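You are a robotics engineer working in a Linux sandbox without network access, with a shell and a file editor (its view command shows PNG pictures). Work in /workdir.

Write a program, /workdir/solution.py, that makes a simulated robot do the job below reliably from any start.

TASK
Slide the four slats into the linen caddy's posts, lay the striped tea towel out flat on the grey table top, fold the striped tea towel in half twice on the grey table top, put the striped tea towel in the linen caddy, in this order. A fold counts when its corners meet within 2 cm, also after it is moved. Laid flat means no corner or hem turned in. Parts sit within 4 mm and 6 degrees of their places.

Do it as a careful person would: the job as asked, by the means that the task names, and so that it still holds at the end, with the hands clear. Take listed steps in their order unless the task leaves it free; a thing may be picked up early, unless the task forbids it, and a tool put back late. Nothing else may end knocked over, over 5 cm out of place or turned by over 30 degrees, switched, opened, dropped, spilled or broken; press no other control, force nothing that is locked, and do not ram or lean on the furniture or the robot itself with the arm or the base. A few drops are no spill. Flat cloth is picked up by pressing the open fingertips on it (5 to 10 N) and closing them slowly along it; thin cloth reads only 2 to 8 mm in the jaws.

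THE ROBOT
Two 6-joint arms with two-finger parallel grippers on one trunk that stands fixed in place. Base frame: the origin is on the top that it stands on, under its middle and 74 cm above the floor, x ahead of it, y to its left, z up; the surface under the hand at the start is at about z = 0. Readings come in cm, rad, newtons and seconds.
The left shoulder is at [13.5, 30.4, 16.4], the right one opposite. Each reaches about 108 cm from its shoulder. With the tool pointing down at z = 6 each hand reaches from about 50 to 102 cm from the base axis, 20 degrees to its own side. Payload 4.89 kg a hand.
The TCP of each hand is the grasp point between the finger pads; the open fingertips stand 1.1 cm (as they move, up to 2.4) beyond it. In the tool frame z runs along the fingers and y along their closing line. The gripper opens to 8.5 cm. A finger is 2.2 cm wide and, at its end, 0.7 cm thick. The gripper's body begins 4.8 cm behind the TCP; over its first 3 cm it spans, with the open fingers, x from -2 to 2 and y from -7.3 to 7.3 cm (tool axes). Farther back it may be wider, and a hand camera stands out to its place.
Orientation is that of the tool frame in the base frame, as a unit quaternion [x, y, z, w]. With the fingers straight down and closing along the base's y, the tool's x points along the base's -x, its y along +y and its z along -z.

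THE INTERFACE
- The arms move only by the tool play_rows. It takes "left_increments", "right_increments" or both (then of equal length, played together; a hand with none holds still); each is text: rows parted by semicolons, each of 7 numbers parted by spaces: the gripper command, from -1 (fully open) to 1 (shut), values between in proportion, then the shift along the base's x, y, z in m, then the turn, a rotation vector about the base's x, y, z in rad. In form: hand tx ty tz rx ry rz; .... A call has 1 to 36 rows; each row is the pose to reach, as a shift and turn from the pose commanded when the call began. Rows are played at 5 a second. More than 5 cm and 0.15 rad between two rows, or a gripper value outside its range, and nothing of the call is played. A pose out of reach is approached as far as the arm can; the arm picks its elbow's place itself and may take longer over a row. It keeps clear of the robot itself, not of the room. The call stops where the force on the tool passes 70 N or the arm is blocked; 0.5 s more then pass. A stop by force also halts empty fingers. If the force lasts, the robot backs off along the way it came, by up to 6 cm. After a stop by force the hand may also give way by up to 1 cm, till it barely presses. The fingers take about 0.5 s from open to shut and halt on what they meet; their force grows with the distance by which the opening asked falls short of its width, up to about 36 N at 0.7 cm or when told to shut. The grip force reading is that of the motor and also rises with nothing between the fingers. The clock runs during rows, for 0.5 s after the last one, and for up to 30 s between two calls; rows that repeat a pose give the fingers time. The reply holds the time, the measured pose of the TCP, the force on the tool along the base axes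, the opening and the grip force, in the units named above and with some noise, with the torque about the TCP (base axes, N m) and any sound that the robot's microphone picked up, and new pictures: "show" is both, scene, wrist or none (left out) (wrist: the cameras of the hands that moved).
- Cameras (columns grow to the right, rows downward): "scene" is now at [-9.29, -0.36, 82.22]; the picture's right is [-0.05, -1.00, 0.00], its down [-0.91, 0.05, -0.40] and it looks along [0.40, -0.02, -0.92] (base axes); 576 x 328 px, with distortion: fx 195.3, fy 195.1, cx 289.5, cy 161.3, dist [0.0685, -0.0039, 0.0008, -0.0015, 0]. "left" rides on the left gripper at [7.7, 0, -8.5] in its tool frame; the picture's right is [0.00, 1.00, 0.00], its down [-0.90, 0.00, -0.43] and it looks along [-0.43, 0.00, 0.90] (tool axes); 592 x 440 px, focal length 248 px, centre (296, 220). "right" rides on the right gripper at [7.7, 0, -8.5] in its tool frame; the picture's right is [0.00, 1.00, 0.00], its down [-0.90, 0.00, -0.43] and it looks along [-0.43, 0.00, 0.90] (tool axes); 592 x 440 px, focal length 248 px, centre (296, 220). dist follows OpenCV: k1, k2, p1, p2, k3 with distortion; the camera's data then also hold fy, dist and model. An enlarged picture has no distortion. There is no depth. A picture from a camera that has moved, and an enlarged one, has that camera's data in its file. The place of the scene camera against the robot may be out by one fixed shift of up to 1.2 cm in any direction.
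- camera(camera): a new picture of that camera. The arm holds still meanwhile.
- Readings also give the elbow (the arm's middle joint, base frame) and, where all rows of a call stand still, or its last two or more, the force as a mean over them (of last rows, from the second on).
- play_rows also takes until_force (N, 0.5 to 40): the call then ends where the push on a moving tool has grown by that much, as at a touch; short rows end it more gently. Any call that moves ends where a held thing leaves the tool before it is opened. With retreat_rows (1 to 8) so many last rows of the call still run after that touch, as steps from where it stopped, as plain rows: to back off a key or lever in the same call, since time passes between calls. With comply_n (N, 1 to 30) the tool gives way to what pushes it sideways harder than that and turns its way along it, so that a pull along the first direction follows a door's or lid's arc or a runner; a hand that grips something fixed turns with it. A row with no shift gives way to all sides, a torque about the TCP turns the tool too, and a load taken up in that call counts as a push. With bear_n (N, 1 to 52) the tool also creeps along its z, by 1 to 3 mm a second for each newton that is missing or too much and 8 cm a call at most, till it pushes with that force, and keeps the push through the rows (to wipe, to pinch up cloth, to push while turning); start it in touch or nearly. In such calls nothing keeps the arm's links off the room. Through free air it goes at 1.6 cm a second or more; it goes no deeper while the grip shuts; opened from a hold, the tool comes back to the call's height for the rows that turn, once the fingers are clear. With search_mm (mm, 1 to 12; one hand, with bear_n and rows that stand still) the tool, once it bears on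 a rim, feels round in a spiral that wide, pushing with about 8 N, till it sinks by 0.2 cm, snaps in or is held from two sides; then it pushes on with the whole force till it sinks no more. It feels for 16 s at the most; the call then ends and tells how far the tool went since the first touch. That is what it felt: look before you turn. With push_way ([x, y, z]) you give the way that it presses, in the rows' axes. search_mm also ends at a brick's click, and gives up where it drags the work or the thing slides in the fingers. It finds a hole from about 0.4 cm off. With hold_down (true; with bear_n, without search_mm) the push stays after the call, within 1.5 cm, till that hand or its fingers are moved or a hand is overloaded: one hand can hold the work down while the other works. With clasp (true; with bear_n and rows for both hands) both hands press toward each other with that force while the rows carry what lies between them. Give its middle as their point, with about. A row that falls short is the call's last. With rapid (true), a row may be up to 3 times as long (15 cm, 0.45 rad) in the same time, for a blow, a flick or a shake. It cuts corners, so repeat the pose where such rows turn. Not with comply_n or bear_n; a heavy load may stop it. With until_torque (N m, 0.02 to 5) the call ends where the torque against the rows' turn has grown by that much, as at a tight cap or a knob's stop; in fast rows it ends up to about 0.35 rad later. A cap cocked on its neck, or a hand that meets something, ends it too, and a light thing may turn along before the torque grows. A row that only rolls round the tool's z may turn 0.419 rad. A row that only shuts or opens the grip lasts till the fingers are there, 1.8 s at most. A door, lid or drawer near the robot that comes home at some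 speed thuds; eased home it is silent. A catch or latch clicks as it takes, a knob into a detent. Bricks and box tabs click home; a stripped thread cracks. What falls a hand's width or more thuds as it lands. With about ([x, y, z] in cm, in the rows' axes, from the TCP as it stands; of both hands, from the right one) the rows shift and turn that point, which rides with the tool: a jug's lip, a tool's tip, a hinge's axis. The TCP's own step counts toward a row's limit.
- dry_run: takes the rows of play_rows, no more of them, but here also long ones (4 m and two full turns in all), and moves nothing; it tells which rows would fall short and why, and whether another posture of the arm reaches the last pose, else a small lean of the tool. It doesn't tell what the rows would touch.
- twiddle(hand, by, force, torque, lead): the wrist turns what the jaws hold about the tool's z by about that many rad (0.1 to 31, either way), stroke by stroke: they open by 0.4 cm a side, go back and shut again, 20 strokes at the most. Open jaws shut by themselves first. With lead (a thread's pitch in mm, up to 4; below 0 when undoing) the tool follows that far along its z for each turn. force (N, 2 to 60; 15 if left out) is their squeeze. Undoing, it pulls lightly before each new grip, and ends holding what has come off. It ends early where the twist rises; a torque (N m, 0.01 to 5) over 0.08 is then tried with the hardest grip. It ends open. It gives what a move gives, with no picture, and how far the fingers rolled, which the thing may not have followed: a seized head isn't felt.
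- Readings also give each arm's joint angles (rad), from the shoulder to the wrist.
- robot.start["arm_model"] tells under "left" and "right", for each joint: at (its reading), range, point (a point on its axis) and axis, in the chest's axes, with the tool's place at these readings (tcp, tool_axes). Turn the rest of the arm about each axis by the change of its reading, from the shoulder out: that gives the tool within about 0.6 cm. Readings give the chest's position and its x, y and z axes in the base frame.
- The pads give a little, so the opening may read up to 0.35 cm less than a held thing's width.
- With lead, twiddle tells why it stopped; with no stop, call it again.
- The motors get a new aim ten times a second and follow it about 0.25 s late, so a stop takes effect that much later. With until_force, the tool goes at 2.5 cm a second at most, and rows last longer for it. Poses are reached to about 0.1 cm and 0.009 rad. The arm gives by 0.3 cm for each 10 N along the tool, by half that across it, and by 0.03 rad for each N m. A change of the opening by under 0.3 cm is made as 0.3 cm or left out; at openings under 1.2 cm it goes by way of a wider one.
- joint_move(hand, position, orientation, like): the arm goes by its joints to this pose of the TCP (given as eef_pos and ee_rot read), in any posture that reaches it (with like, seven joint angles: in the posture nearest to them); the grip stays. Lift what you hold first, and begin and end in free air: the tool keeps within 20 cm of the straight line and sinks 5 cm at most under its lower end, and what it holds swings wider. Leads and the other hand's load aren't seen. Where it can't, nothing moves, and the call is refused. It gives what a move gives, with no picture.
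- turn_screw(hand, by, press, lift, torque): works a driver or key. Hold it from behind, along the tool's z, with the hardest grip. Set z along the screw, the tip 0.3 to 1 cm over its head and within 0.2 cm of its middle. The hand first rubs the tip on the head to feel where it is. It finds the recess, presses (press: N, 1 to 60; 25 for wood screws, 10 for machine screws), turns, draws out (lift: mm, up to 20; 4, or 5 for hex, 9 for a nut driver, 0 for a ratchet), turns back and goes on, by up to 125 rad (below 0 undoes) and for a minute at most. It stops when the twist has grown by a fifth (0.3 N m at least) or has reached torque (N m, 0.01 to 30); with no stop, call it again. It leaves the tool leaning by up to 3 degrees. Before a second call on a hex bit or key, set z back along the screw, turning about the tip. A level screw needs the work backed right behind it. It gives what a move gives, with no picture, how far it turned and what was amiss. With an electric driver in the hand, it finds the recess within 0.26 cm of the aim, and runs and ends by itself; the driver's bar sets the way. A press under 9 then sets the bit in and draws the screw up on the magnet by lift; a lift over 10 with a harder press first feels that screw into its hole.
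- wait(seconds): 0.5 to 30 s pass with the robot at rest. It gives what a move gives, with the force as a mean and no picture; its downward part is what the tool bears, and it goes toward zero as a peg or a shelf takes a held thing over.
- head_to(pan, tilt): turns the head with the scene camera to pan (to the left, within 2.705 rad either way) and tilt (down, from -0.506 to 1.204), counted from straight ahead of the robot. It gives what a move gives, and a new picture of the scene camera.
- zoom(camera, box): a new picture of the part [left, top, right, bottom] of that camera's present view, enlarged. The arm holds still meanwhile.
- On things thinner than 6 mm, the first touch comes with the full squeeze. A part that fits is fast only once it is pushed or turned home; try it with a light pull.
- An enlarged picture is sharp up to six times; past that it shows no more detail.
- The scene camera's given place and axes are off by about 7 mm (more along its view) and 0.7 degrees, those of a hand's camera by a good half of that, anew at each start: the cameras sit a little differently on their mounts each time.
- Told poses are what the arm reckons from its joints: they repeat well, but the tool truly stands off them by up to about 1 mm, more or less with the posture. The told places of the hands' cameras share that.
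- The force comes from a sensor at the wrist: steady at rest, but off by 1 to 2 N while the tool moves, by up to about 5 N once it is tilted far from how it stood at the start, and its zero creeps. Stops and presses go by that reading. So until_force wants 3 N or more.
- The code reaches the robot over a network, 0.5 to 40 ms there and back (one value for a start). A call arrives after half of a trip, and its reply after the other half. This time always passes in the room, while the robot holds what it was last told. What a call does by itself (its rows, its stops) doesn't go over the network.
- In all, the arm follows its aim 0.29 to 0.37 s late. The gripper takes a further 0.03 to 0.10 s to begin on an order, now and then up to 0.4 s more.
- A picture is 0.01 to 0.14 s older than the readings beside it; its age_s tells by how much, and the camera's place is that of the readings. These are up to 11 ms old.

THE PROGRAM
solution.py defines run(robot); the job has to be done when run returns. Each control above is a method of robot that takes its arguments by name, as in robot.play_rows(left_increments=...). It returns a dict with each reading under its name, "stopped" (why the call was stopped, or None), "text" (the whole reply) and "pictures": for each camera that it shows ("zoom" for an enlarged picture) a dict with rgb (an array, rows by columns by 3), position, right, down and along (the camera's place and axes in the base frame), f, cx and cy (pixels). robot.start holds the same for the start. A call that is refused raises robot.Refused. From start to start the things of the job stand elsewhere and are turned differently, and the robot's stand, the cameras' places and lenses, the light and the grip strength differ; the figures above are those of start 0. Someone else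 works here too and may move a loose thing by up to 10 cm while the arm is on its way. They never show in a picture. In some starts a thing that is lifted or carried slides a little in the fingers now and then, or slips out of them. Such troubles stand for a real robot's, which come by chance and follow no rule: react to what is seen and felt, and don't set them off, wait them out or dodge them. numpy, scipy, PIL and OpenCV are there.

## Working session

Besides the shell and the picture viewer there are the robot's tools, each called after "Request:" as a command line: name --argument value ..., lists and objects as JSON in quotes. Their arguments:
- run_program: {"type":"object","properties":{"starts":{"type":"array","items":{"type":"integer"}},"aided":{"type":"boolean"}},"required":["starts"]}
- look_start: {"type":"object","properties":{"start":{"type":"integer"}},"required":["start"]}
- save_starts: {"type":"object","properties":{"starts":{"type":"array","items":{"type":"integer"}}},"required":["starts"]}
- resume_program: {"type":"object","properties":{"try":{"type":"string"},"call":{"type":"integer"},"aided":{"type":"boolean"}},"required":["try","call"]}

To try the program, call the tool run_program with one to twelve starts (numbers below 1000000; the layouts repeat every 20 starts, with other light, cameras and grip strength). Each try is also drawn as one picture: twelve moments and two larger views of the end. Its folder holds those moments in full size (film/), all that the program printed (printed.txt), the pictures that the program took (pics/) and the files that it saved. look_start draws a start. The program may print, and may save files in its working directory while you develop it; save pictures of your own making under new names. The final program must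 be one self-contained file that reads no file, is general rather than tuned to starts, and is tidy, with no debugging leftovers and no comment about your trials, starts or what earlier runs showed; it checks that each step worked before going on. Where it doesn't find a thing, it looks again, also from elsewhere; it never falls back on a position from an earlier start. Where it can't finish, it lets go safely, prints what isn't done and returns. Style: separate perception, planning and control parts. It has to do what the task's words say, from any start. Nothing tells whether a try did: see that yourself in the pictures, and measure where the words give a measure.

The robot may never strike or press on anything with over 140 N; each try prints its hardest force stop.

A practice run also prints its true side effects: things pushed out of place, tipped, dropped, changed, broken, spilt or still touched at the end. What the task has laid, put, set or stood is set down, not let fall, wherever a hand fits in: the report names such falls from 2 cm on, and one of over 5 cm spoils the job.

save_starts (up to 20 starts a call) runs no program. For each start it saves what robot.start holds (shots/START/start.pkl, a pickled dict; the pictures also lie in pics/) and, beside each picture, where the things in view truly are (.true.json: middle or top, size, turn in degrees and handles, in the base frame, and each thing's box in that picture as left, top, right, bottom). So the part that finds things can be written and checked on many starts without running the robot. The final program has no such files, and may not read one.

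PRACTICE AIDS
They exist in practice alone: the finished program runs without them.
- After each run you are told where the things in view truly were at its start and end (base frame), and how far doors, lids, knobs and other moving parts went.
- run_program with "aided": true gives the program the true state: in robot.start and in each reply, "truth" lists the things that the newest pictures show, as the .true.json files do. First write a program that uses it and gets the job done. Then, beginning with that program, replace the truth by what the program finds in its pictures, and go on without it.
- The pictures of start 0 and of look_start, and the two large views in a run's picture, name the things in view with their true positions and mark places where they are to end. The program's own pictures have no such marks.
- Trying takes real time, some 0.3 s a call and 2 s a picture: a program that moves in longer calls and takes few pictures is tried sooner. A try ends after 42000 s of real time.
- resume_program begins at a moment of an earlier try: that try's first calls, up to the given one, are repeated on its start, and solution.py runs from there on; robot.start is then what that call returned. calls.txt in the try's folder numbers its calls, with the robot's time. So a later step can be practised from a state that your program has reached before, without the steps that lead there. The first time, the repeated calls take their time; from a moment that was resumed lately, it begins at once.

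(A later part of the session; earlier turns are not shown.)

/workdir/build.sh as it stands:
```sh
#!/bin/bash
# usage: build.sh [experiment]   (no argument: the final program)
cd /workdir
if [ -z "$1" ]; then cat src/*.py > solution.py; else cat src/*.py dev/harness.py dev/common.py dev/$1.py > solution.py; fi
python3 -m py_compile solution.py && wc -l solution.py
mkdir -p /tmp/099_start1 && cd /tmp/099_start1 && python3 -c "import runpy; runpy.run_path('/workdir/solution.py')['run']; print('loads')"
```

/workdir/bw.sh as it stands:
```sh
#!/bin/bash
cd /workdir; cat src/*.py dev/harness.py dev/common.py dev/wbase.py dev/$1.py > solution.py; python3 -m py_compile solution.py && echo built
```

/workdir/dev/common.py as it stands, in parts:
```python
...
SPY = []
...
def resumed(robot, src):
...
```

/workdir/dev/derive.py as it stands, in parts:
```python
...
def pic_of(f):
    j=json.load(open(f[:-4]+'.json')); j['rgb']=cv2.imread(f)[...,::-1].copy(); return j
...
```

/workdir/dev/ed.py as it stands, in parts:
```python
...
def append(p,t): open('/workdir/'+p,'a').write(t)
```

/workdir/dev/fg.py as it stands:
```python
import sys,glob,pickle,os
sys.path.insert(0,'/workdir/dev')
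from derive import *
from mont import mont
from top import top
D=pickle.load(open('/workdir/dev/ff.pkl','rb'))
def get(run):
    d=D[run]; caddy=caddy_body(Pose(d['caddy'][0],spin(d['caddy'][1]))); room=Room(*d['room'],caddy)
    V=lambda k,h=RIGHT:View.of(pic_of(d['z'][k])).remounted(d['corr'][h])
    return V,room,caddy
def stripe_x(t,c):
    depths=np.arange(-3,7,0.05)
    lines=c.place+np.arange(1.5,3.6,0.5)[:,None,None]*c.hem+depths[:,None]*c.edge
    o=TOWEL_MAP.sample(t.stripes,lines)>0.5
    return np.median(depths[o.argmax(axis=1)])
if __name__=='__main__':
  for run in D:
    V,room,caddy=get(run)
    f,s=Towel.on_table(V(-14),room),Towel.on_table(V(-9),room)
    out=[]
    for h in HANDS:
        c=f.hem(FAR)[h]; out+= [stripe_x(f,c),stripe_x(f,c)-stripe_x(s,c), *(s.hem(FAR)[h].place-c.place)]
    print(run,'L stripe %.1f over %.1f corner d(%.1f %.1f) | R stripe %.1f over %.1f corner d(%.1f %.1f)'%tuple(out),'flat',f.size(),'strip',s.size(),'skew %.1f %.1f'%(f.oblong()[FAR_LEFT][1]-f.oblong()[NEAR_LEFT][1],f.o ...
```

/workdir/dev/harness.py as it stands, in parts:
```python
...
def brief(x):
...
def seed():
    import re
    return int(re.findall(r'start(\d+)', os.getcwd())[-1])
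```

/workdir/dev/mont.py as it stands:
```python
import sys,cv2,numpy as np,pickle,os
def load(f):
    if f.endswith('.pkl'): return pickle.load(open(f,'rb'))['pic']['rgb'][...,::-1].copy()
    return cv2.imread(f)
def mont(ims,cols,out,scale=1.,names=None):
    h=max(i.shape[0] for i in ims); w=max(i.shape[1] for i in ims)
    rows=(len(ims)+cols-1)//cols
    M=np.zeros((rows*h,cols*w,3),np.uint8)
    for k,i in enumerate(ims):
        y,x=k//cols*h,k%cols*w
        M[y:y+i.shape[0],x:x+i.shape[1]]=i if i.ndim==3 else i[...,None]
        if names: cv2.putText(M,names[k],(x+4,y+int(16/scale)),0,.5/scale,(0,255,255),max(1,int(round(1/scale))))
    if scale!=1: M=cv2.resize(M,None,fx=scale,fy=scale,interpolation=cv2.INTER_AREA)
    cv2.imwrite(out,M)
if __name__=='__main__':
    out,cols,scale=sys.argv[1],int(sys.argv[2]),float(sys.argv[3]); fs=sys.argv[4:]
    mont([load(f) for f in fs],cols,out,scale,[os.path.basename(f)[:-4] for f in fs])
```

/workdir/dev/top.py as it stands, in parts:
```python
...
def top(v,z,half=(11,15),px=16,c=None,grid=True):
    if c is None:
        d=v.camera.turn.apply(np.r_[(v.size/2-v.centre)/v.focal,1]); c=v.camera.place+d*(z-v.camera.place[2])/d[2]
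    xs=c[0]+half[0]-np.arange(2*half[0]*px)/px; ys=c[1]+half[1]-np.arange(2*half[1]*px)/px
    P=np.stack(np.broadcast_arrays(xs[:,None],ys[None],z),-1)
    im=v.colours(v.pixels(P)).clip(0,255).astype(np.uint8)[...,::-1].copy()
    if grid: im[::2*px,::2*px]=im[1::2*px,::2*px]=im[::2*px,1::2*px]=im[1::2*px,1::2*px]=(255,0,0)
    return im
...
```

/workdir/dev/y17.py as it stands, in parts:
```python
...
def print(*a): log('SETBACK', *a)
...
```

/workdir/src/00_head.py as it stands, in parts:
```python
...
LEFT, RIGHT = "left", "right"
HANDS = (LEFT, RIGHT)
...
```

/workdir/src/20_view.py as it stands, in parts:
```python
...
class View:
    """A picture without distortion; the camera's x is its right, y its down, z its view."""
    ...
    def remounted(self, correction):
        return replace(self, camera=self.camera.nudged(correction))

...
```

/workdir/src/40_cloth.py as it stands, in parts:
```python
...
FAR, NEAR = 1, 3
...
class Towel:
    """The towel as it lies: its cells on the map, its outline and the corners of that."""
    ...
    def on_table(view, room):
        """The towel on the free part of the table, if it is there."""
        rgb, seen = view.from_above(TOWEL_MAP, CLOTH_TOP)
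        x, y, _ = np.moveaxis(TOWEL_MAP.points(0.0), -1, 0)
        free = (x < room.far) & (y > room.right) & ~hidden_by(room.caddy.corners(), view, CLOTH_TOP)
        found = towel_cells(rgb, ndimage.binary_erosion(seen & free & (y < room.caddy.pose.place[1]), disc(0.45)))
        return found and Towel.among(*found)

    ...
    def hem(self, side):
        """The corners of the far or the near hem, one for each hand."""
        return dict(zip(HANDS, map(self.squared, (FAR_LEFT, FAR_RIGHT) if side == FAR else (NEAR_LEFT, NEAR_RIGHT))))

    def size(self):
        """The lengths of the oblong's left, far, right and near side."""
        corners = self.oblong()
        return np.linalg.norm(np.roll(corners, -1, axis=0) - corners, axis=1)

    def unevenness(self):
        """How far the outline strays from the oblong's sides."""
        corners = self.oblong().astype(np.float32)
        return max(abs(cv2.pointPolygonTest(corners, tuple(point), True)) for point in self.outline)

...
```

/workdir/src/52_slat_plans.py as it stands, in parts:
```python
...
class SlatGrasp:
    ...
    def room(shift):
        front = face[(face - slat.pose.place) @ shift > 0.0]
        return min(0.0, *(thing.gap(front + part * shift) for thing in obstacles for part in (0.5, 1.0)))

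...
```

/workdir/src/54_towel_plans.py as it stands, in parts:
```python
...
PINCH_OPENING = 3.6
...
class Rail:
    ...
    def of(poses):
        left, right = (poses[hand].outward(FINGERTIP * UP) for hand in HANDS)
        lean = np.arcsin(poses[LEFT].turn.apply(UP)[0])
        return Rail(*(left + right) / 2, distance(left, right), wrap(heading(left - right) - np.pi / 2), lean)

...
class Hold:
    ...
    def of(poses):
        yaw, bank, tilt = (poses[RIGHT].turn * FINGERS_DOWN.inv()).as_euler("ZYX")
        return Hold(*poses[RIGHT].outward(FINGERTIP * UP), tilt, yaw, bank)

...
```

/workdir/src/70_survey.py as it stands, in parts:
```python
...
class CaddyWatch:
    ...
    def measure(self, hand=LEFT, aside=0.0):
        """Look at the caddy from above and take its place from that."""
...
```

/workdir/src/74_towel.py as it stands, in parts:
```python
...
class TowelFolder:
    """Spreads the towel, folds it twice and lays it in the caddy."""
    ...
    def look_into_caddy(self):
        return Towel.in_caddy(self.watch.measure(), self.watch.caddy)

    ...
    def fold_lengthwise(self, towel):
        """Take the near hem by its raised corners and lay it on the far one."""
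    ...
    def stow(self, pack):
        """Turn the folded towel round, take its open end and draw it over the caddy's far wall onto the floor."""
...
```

View /workdir/v/a.png

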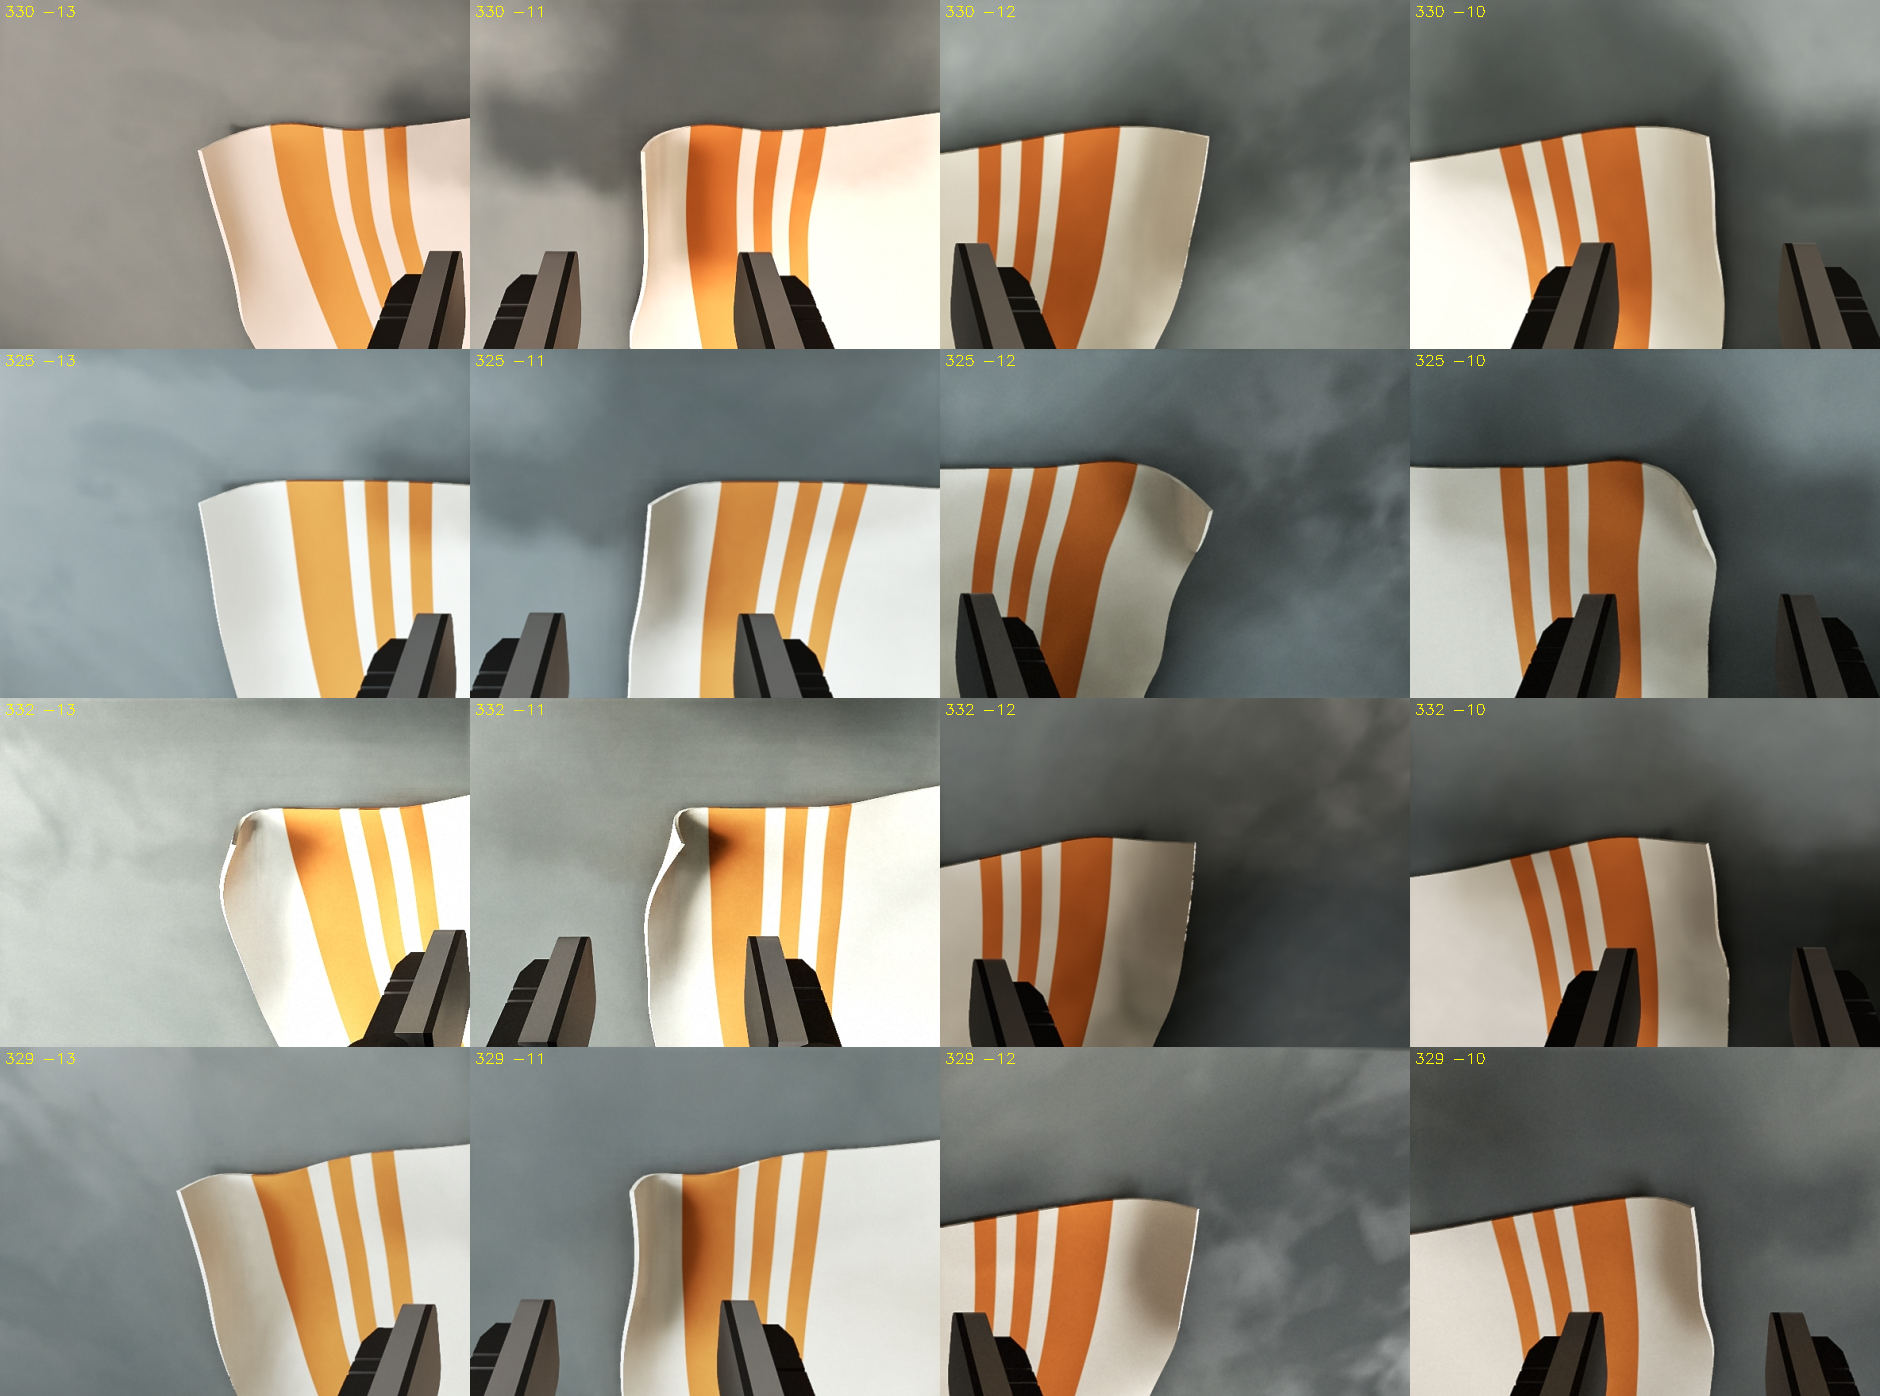

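```bash
cd /workdir && cat > dev/wC.py <<'E'
import json
def tr(tag, cam=RIGHT):
    SPY[0].camera(camera=cam); c = [np.array(t['own_corners']) for t in SPY[0].truth if 'own_corners' in t]
    s = SPY[0].last
    print('TRUE', SPY[0].n, tag, c and c[0].tolist(), c and 'spread %.1f' % np.linalg.norm(c[0][:, None] - c[0], axis=-1).max(), 'op', s['left_opening'], s['right_opening'])
def seen(src, f, cams, k, hand=RIGHT):
    fn = pickle.load(open('/workdir/dev/ff.pkl', 'rb'))['%s_start%d' % (src, seed())]['z'][k]
    j = json.load(open(fn[:-4] + '.json')); j['rgb'] = cv2.imread(fn)[..., ::-1].copy()
    return Towel.on_table(View.of(j).remounted(cams.corrections[hand]), f.room)
def watched(arms, cam):
    fo = arms.follow
    def follow(*a, **k):
        r = fo(*a, **k); tr('/'.join(fr.name for fr in traceback.extract_stack()[-5:-1]), cam); return r
    arms.follow = follow
    return lambda: delattr(arms, 'follow')
def first_fold(robot, src):
    arms, cams, watch, f = resumed(robot, src); arms.widths.update({h: PINCH_OPENING for h in HANDS})
    towel = seen(src, f, cams, -14); print('hems', brief({h: c.place for h, c in towel.hem(NEAR).items()}), brief({h: c.place for h, c in towel.hem(FAR).items()}))
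    tr('begin', LEFT); off = watched(arms, LEFT)
    f.fold_lengthwise(towel)
def stow_rest(robot, src):
    arms, cams, watch, f = resumed(robot, src)
    watch.measure(); watch.measure, m = (lambda: None), watch.measure
    f.hands.slide = lambda *a: None
    pack = seen(src, f, cams, -5); watched(arms, RIGHT)
    def into(): watch.measure = m; p = TowelFolder.look_into_caddy(f); print('pack', p.size(), p.unevenness()); return p
    f.look_into_caddy = into
    f.stow(pack)
def go(robot):
    if seed() == 330: first_fold(robot, '124')
    if seed() == 325: stow_rest(robot, '124')
E
./bw.sh wC; sed -n '/^class CaddyWatch/,$p' src/70_survey.py | sed -n '/def stand_back/,/^    def [a-z]*_[a-z_]*(self, /p' | head -70
```

```text
built
    def stand_back(self):
        self.arms.travel(OUT_OF_THE_WAY)

    def seated(self, caddy=None):
        return [slots(caddy or self.caddy)[side] for side in sorted(self.filled)]

    def overview(self):
        self.arms.travel(OUT_OF_SIGHT)
        return self.cameras.look("scene", WORK_AREA)

    def view_from(self, hand, pose, points):
```

Request:
resume_program --try "124_start325" --call 310 --aided true

```text
start 325: the program ran to its end; ended at 645 s after 50 calls; force stops 0; side effects: none; picture: runs/125_start325/film.png
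truly, at the start (base frame, cm): linen caddy middle [45.5, 7.5, 3.2], turned 90.0 degrees; long green slat middle [42.3, 23.8, 3.3], turned 176.0 degrees; short green slat middle [42.6, 27.2, 3.3], turned 176.0 degrees; short green slat middle [42.8, 30.6, 3.3], turned 176.0 degrees; long green slat middle [43.0, 34.0, 3.3], turned 176.0 degrees; striped tea towel middle [44.3, -27.4, 2.1], its own corners [[32.4, -29.8, 0.1], [35.9, -20.3, 0.1], [41.0, -20.1, 0.1], [53.1, -34.0, 0.1]], 21% lying open; grey table top top [27.0, -11.0, 0.0], turned 90.0 degrees; linen caddy top [45.5, 7.5, 0.8], turned 90.0 degrees; slat rack middle [42.7, 28.9, 1.1], turned 86.0 degrees
truly, at the end (base frame, cm): linen caddy middle [45.5, 7.5, 3.2], turned 90.0 degrees; long green slat middle [45.5, -3.5, 3.3], turned 180.0 degrees; short green slat middle [59.5, 7.3, 3.3], turned 90.0 degrees; short green slat middle [31.6, 7.5, 3.3], turned 90.0 degrees; long green slat middle [45.5, 18.5, 3.3], turned 180.0 degrees; striped tea towel middle [46.1, 7.9, 1.2], its own corners [[34.3, 14.4, 1.2], [35.8, 12.8, 1.2], [34.7, 14.2, 1.1], [34.6, 14.1, 0.9]], 26% lying open; grey table top top [27.0, -11.0, 0.0], turned 90.0 degrees; linen caddy top [45.5, 7.5, 0.8], turned 90.0 degrees; slat rack middle [42.7, 29.0, 1.1], turned 86.0 degrees
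8.53 6.04
TRUE 13 stow/scoop/lead/complete [[41.7, -73.0, 1.0], [43.3, -71.7, 0.3], [41.8, -72.3, 0.0], [42.0, -72.1, -0.1]] spread 2.2 op 8.53 6.04
TRUE 15 go/stow_rest/stow/scoop [[41.4, -73.2, 0.5], [43.0, -71.2, 0.4], [41.8, -72.3, 0.2], [42.0, -72.1, 0.0]] spread 2.6 op 8.53 2.45
TRUE 17 stow_rest/stow/scoop/grip [[41.3, -73.0, 1.9], [43.2, -71.3, 0.6], [41.8, -72.2, 0.5], [42.0, -72.1, 0.3]] spread 2.9 op 8.53 0.47
TRUE 19 stow/carry/lead/complete [[43.0, -55.5, 32.9], [43.8, -56.6, 30.4], [43.0, -57.1, 31.8], [43.0, -57.2, 31.6]] spread 2.8 op 8.53 0.43
TRUE 21 stow/carry/lead/complete [[61.5, 7.4, 33.1], [61.4, 6.6, 30.3], [61.3, 7.6, 31.7], [60.9, 7.6, 31.5]] spread 2.9 op 8.53 0.43
TRUE 23 stow/carry/lead/complete [[37.2, 14.5, 6.1], [37.4, 12.6, 3.9], [37.1, 14.2, 4.6], [36.6, 14.0, 4.3]] spread 2.9 op 8.53 0.43
TRUE 25 go/stow_rest/stow/grip [[36.6, 14.1, 5.9], [37.0, 12.4, 3.6], [36.3, 13.9, 4.3], [36.2, 13.8, 4.1]] spread 2.9 op 8.53 1.77
TRUE 27 stow_rest/stow/lead/complete [[34.3, 14.3, 1.2], [35.7, 12.8, 1.2], [34.7, 14.1, 1.1], [34.6, 14.1, 0.9]] spread 2.1 op 8.53 1.77
TRUE 29 stow_rest/stow/lead/complete [[34.3, 14.3, 1.2], [35.7, 12.8, 1.2], [34.7, 14.1, 1.1], [34.6, 14.1, 0.9]] spread 2.1 op 8.53 3.63
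TRUE 31 smooth/travel/move/complete [[34.3, 14.4, 1.3], [35.7, 12.8, 1.2], [34.7, 14.1, 1.1], [34.6, 14.1, 0.9]] spread 2.1 op 8.53 0.53
TRUE 33 stow/smooth/move/complete [[34.3, 14.3, 1.2], [35.7, 12.8, 1.2], [34.7, 14.1, 1.1], [34.6, 14.1, 0.9]] spread 2.1 op 8.53 0.53
TRUE 35 smooth/press/touch/push [[34.3, 14.4, 1.1], [35.7, 12.8, 1.2], [34.7, 14.2, 1.0], [34.6, 14.1, 0.9]] spread 2.1 op 8.53 0.53
TRUE 37 smooth/press/move/complete [[34.3, 14.4, 1.2], [35.7, 12.8, 1.2], [34.7, 14.2, 1.1], [34.6, 14.1, 0.9]] spread 2.1 op 8.53 0.53
TRUE 39 pat/travel/move/complete [[34.3, 14.4, 1.2], [35.7, 12.8, 1.2], [34.7, 14.2, 1.1], [34.6, 14.1, 0.9]] spread 2.1 op 8.53 1.52
TRUE 41 pat/press/touch/push [[34.3, 14.4, 1.2], [35.7, 12.8, 1.2], [34.7, 14.2, 1.1], [34.6, 14.1, 0.9]] spread 2.1 op 8.53 1.52
TRUE 43 pat/press/touch/push [[34.3, 14.4, 1.2], [35.8, 12.8, 1.2], [34.7, 14.2, 1.1], [34.6, 14.1, 0.9]] spread 2.2 op 8.53 1.52
TRUE 45 pat/press/move/complete [[34.3, 14.4, 1.2], [35.8, 12.8, 1.2], [34.7, 14.2, 1.1], [34.6, 14.1, 0.9]] spread 2.2 op 8.53 1.52
TRUE 47 view_from/travel/move/complete [[34.3, 14.4, 1.2], [35.8, 12.8, 1.2], [34.7, 14.2, 1.1], [34.6, 14.1, 0.9]] spread 2.2 op 8.53 1.52
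pack [22.53 15.9  23.1  15.46] 1.417360587295729
```

Request:
resume_program --try "124_start330" --call 207 --aided true

```text
start 330: the program ran to its end; ended at 387 s after 27 calls; force stops 0; side effects: none; picture: runs/126_start330/film.png
truly, at the start (base frame, cm): linen caddy middle [45.5, 7.5, 3.2], turned 90.0 degrees; long green slat middle [42.0, 23.6, 3.3], turned 176.0 degrees; short green slat middle [42.3, 27.0, 3.3], turned 176.0 degrees; short green slat middle [42.5, 30.4, 3.3], turned 176.0 degrees; long green slat middle [42.8, 33.8, 3.3], turned 176.0 degrees; striped tea towel middle [44.3, -27.4, 2.1], its own corners [[32.4, -29.8, 0.1], [35.9, -20.3, 0.1], [41.0, -20.1, 0.1], [53.1, -34.0, 0.1]], 21% lying open; grey table top top [27.0, -11.0, 0.0], turned 90.0 degrees; linen caddy top [45.5, 7.5, 0.8], turned 90.0 degrees; slat rack middle [42.4, 28.7, 1.1], turned 86.0 degrees
truly, at the end (base frame, cm): linen caddy middle [45.5, 7.4, 3.2], turned 90.0 degrees; long green slat middle [45.5, -3.5, 3.3], turned 180.0 degrees; short green slat middle [59.5, 7.4, 3.3], turned 90.0 degrees; short green slat middle [31.7, 7.5, 3.3], turned 90.0 degrees; long green slat middle [45.5, 18.3, 3.3], turned 180.0 degrees; striped tea towel middle [57.4, -35.0, 0.3], its own corners [[65.0, -58.4, 0.1], [63.6, -58.5, 0.1], [64.0, -12.9, 0.1], [66.5, -13.4, 0.3]], 51% lying open; grey table top top [27.0, -11.0, 0.0], turned 90.0 degrees; linen caddy top [45.5, 7.4, 0.8], turned 90.0 degrees; slat rack middle [42.4, 28.5, 1.1], turned 86.0 degrees
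hems {left: [32.89, -14.04], right: [33.36, -59.95]} {left: [63.58, -13.02], right: [65.08, -59.24]}
TRUE 5 begin [[33.6, -59.5, 1.1], [64.8, -59.0, 0.1], [62.9, -13.1, 0.1], [33.0, -14.4, 1.6]] spread 54.9 op 3.6 3.64
TRUE 7 pinch/travel/move/complete [[33.6, -59.5, 1.1], [64.8, -59.0, 0.1], [62.9, -13.1, 0.1], [33.0, -14.4, 1.6]] spread 54.9 op 3.6 3.64
TRUE 9 close/gather/touch/push [[33.6, -59.5, 1.1], [64.8, -59.0, 0.1], [62.9, -13.1, 0.1], [33.1, -14.4, 1.6]] spread 54.9 op 3.6 3.64
TRUE 11 close/gather/touch/push [[33.6, -59.5, 1.1], [64.8, -59.0, 0.1], [62.9, -13.1, 0.1], [33.1, -14.4, 1.6]] spread 54.9 op 3.6 3.64
TRUE 13 close/gather/touch/push [[33.7, -59.5, 1.1], [64.8, -59.0, 0.1], [62.9, -13.1, 0.1], [33.1, -14.4, 1.6]] spread 54.8 op 3.6 3.64
TRUE 15 traced/pinch/close/gather [[35.7, -59.4, 1.5], [64.2, -59.1, 0.1], [62.6, -13.2, 0.1], [35.2, -14.8, 1.5]] spread 53.5 op 0.16 0.48
TRUE 17 gather/shift/move/complete [[35.6, -59.3, 3.4], [64.2, -59.1, 0.1], [62.6, -13.2, 0.1], [35.2, -14.7, 3.3]] spread 53.5 op 0.16 0.16
TRUE 19 fold_lengthwise/carry/lead/complete [[63.3, -58.5, 3.0], [63.6, -58.5, 0.1], [64.0, -12.9, 0.1], [61.7, -13.9, 2.9]] spread 45.7 op 0.16 0.16
TRUE 21 go/first_fold/fold_lengthwise/grip [[63.7, -57.7, 3.4], [63.6, -58.5, 0.1], [64.0, -12.9, 0.1], [62.2, -13.8, 4.2]] spread 45.6 op 1.56 1.56
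TRUE 23 first_fold/fold_lengthwise/lead/complete [[65.0, -58.4, 0.1], [63.6, -58.5, 0.1], [64.0, -12.9, 0.1], [66.5, -13.4, 0.3]] spread 45.6 op 1.56 1.56
TRUE 25 glance/travel/move/complete [[65.0, -58.4, 0.1], [63.6, -58.5, 0.1], [64.0, -12.9, 0.1], [66.5, -13.4, 0.3]] spread 45.6 op 8.52 8.52
```

```bash
cd /workdir && ./build.sh >/dev/null; cat > /tmp/q.py <<'E'
import sys; sys.path.insert(0,'/workdir/dev')
from fg import *
def seq(run,first,last,out):
    d=D[run]; V,room,caddy=get(run); ims=[];names=[]
    for fn in d['z']:
        n=int(os.path.basename(fn).split('_')[0])
        if not first<=n<=last: continue
        v=View.of(pic_of(fn))
        if v.camera.place[2]<40 or v.camera.place[1]>-5: continue
        im=top(v,0.3,(22,33),4,c=np.array([room.far-21,room.right+30,0]),grid=False); ims.append(im); names.append(str(n))
    mont(ims,7,out,1.,names); print(len(ims))
seq('124_start332',300,1750,'/workdir/v/a.png'); seq('124_start335',250,800,'/workdir/v/b.png')
E
python3 /tmp/q.py
```

```text
59
24
```

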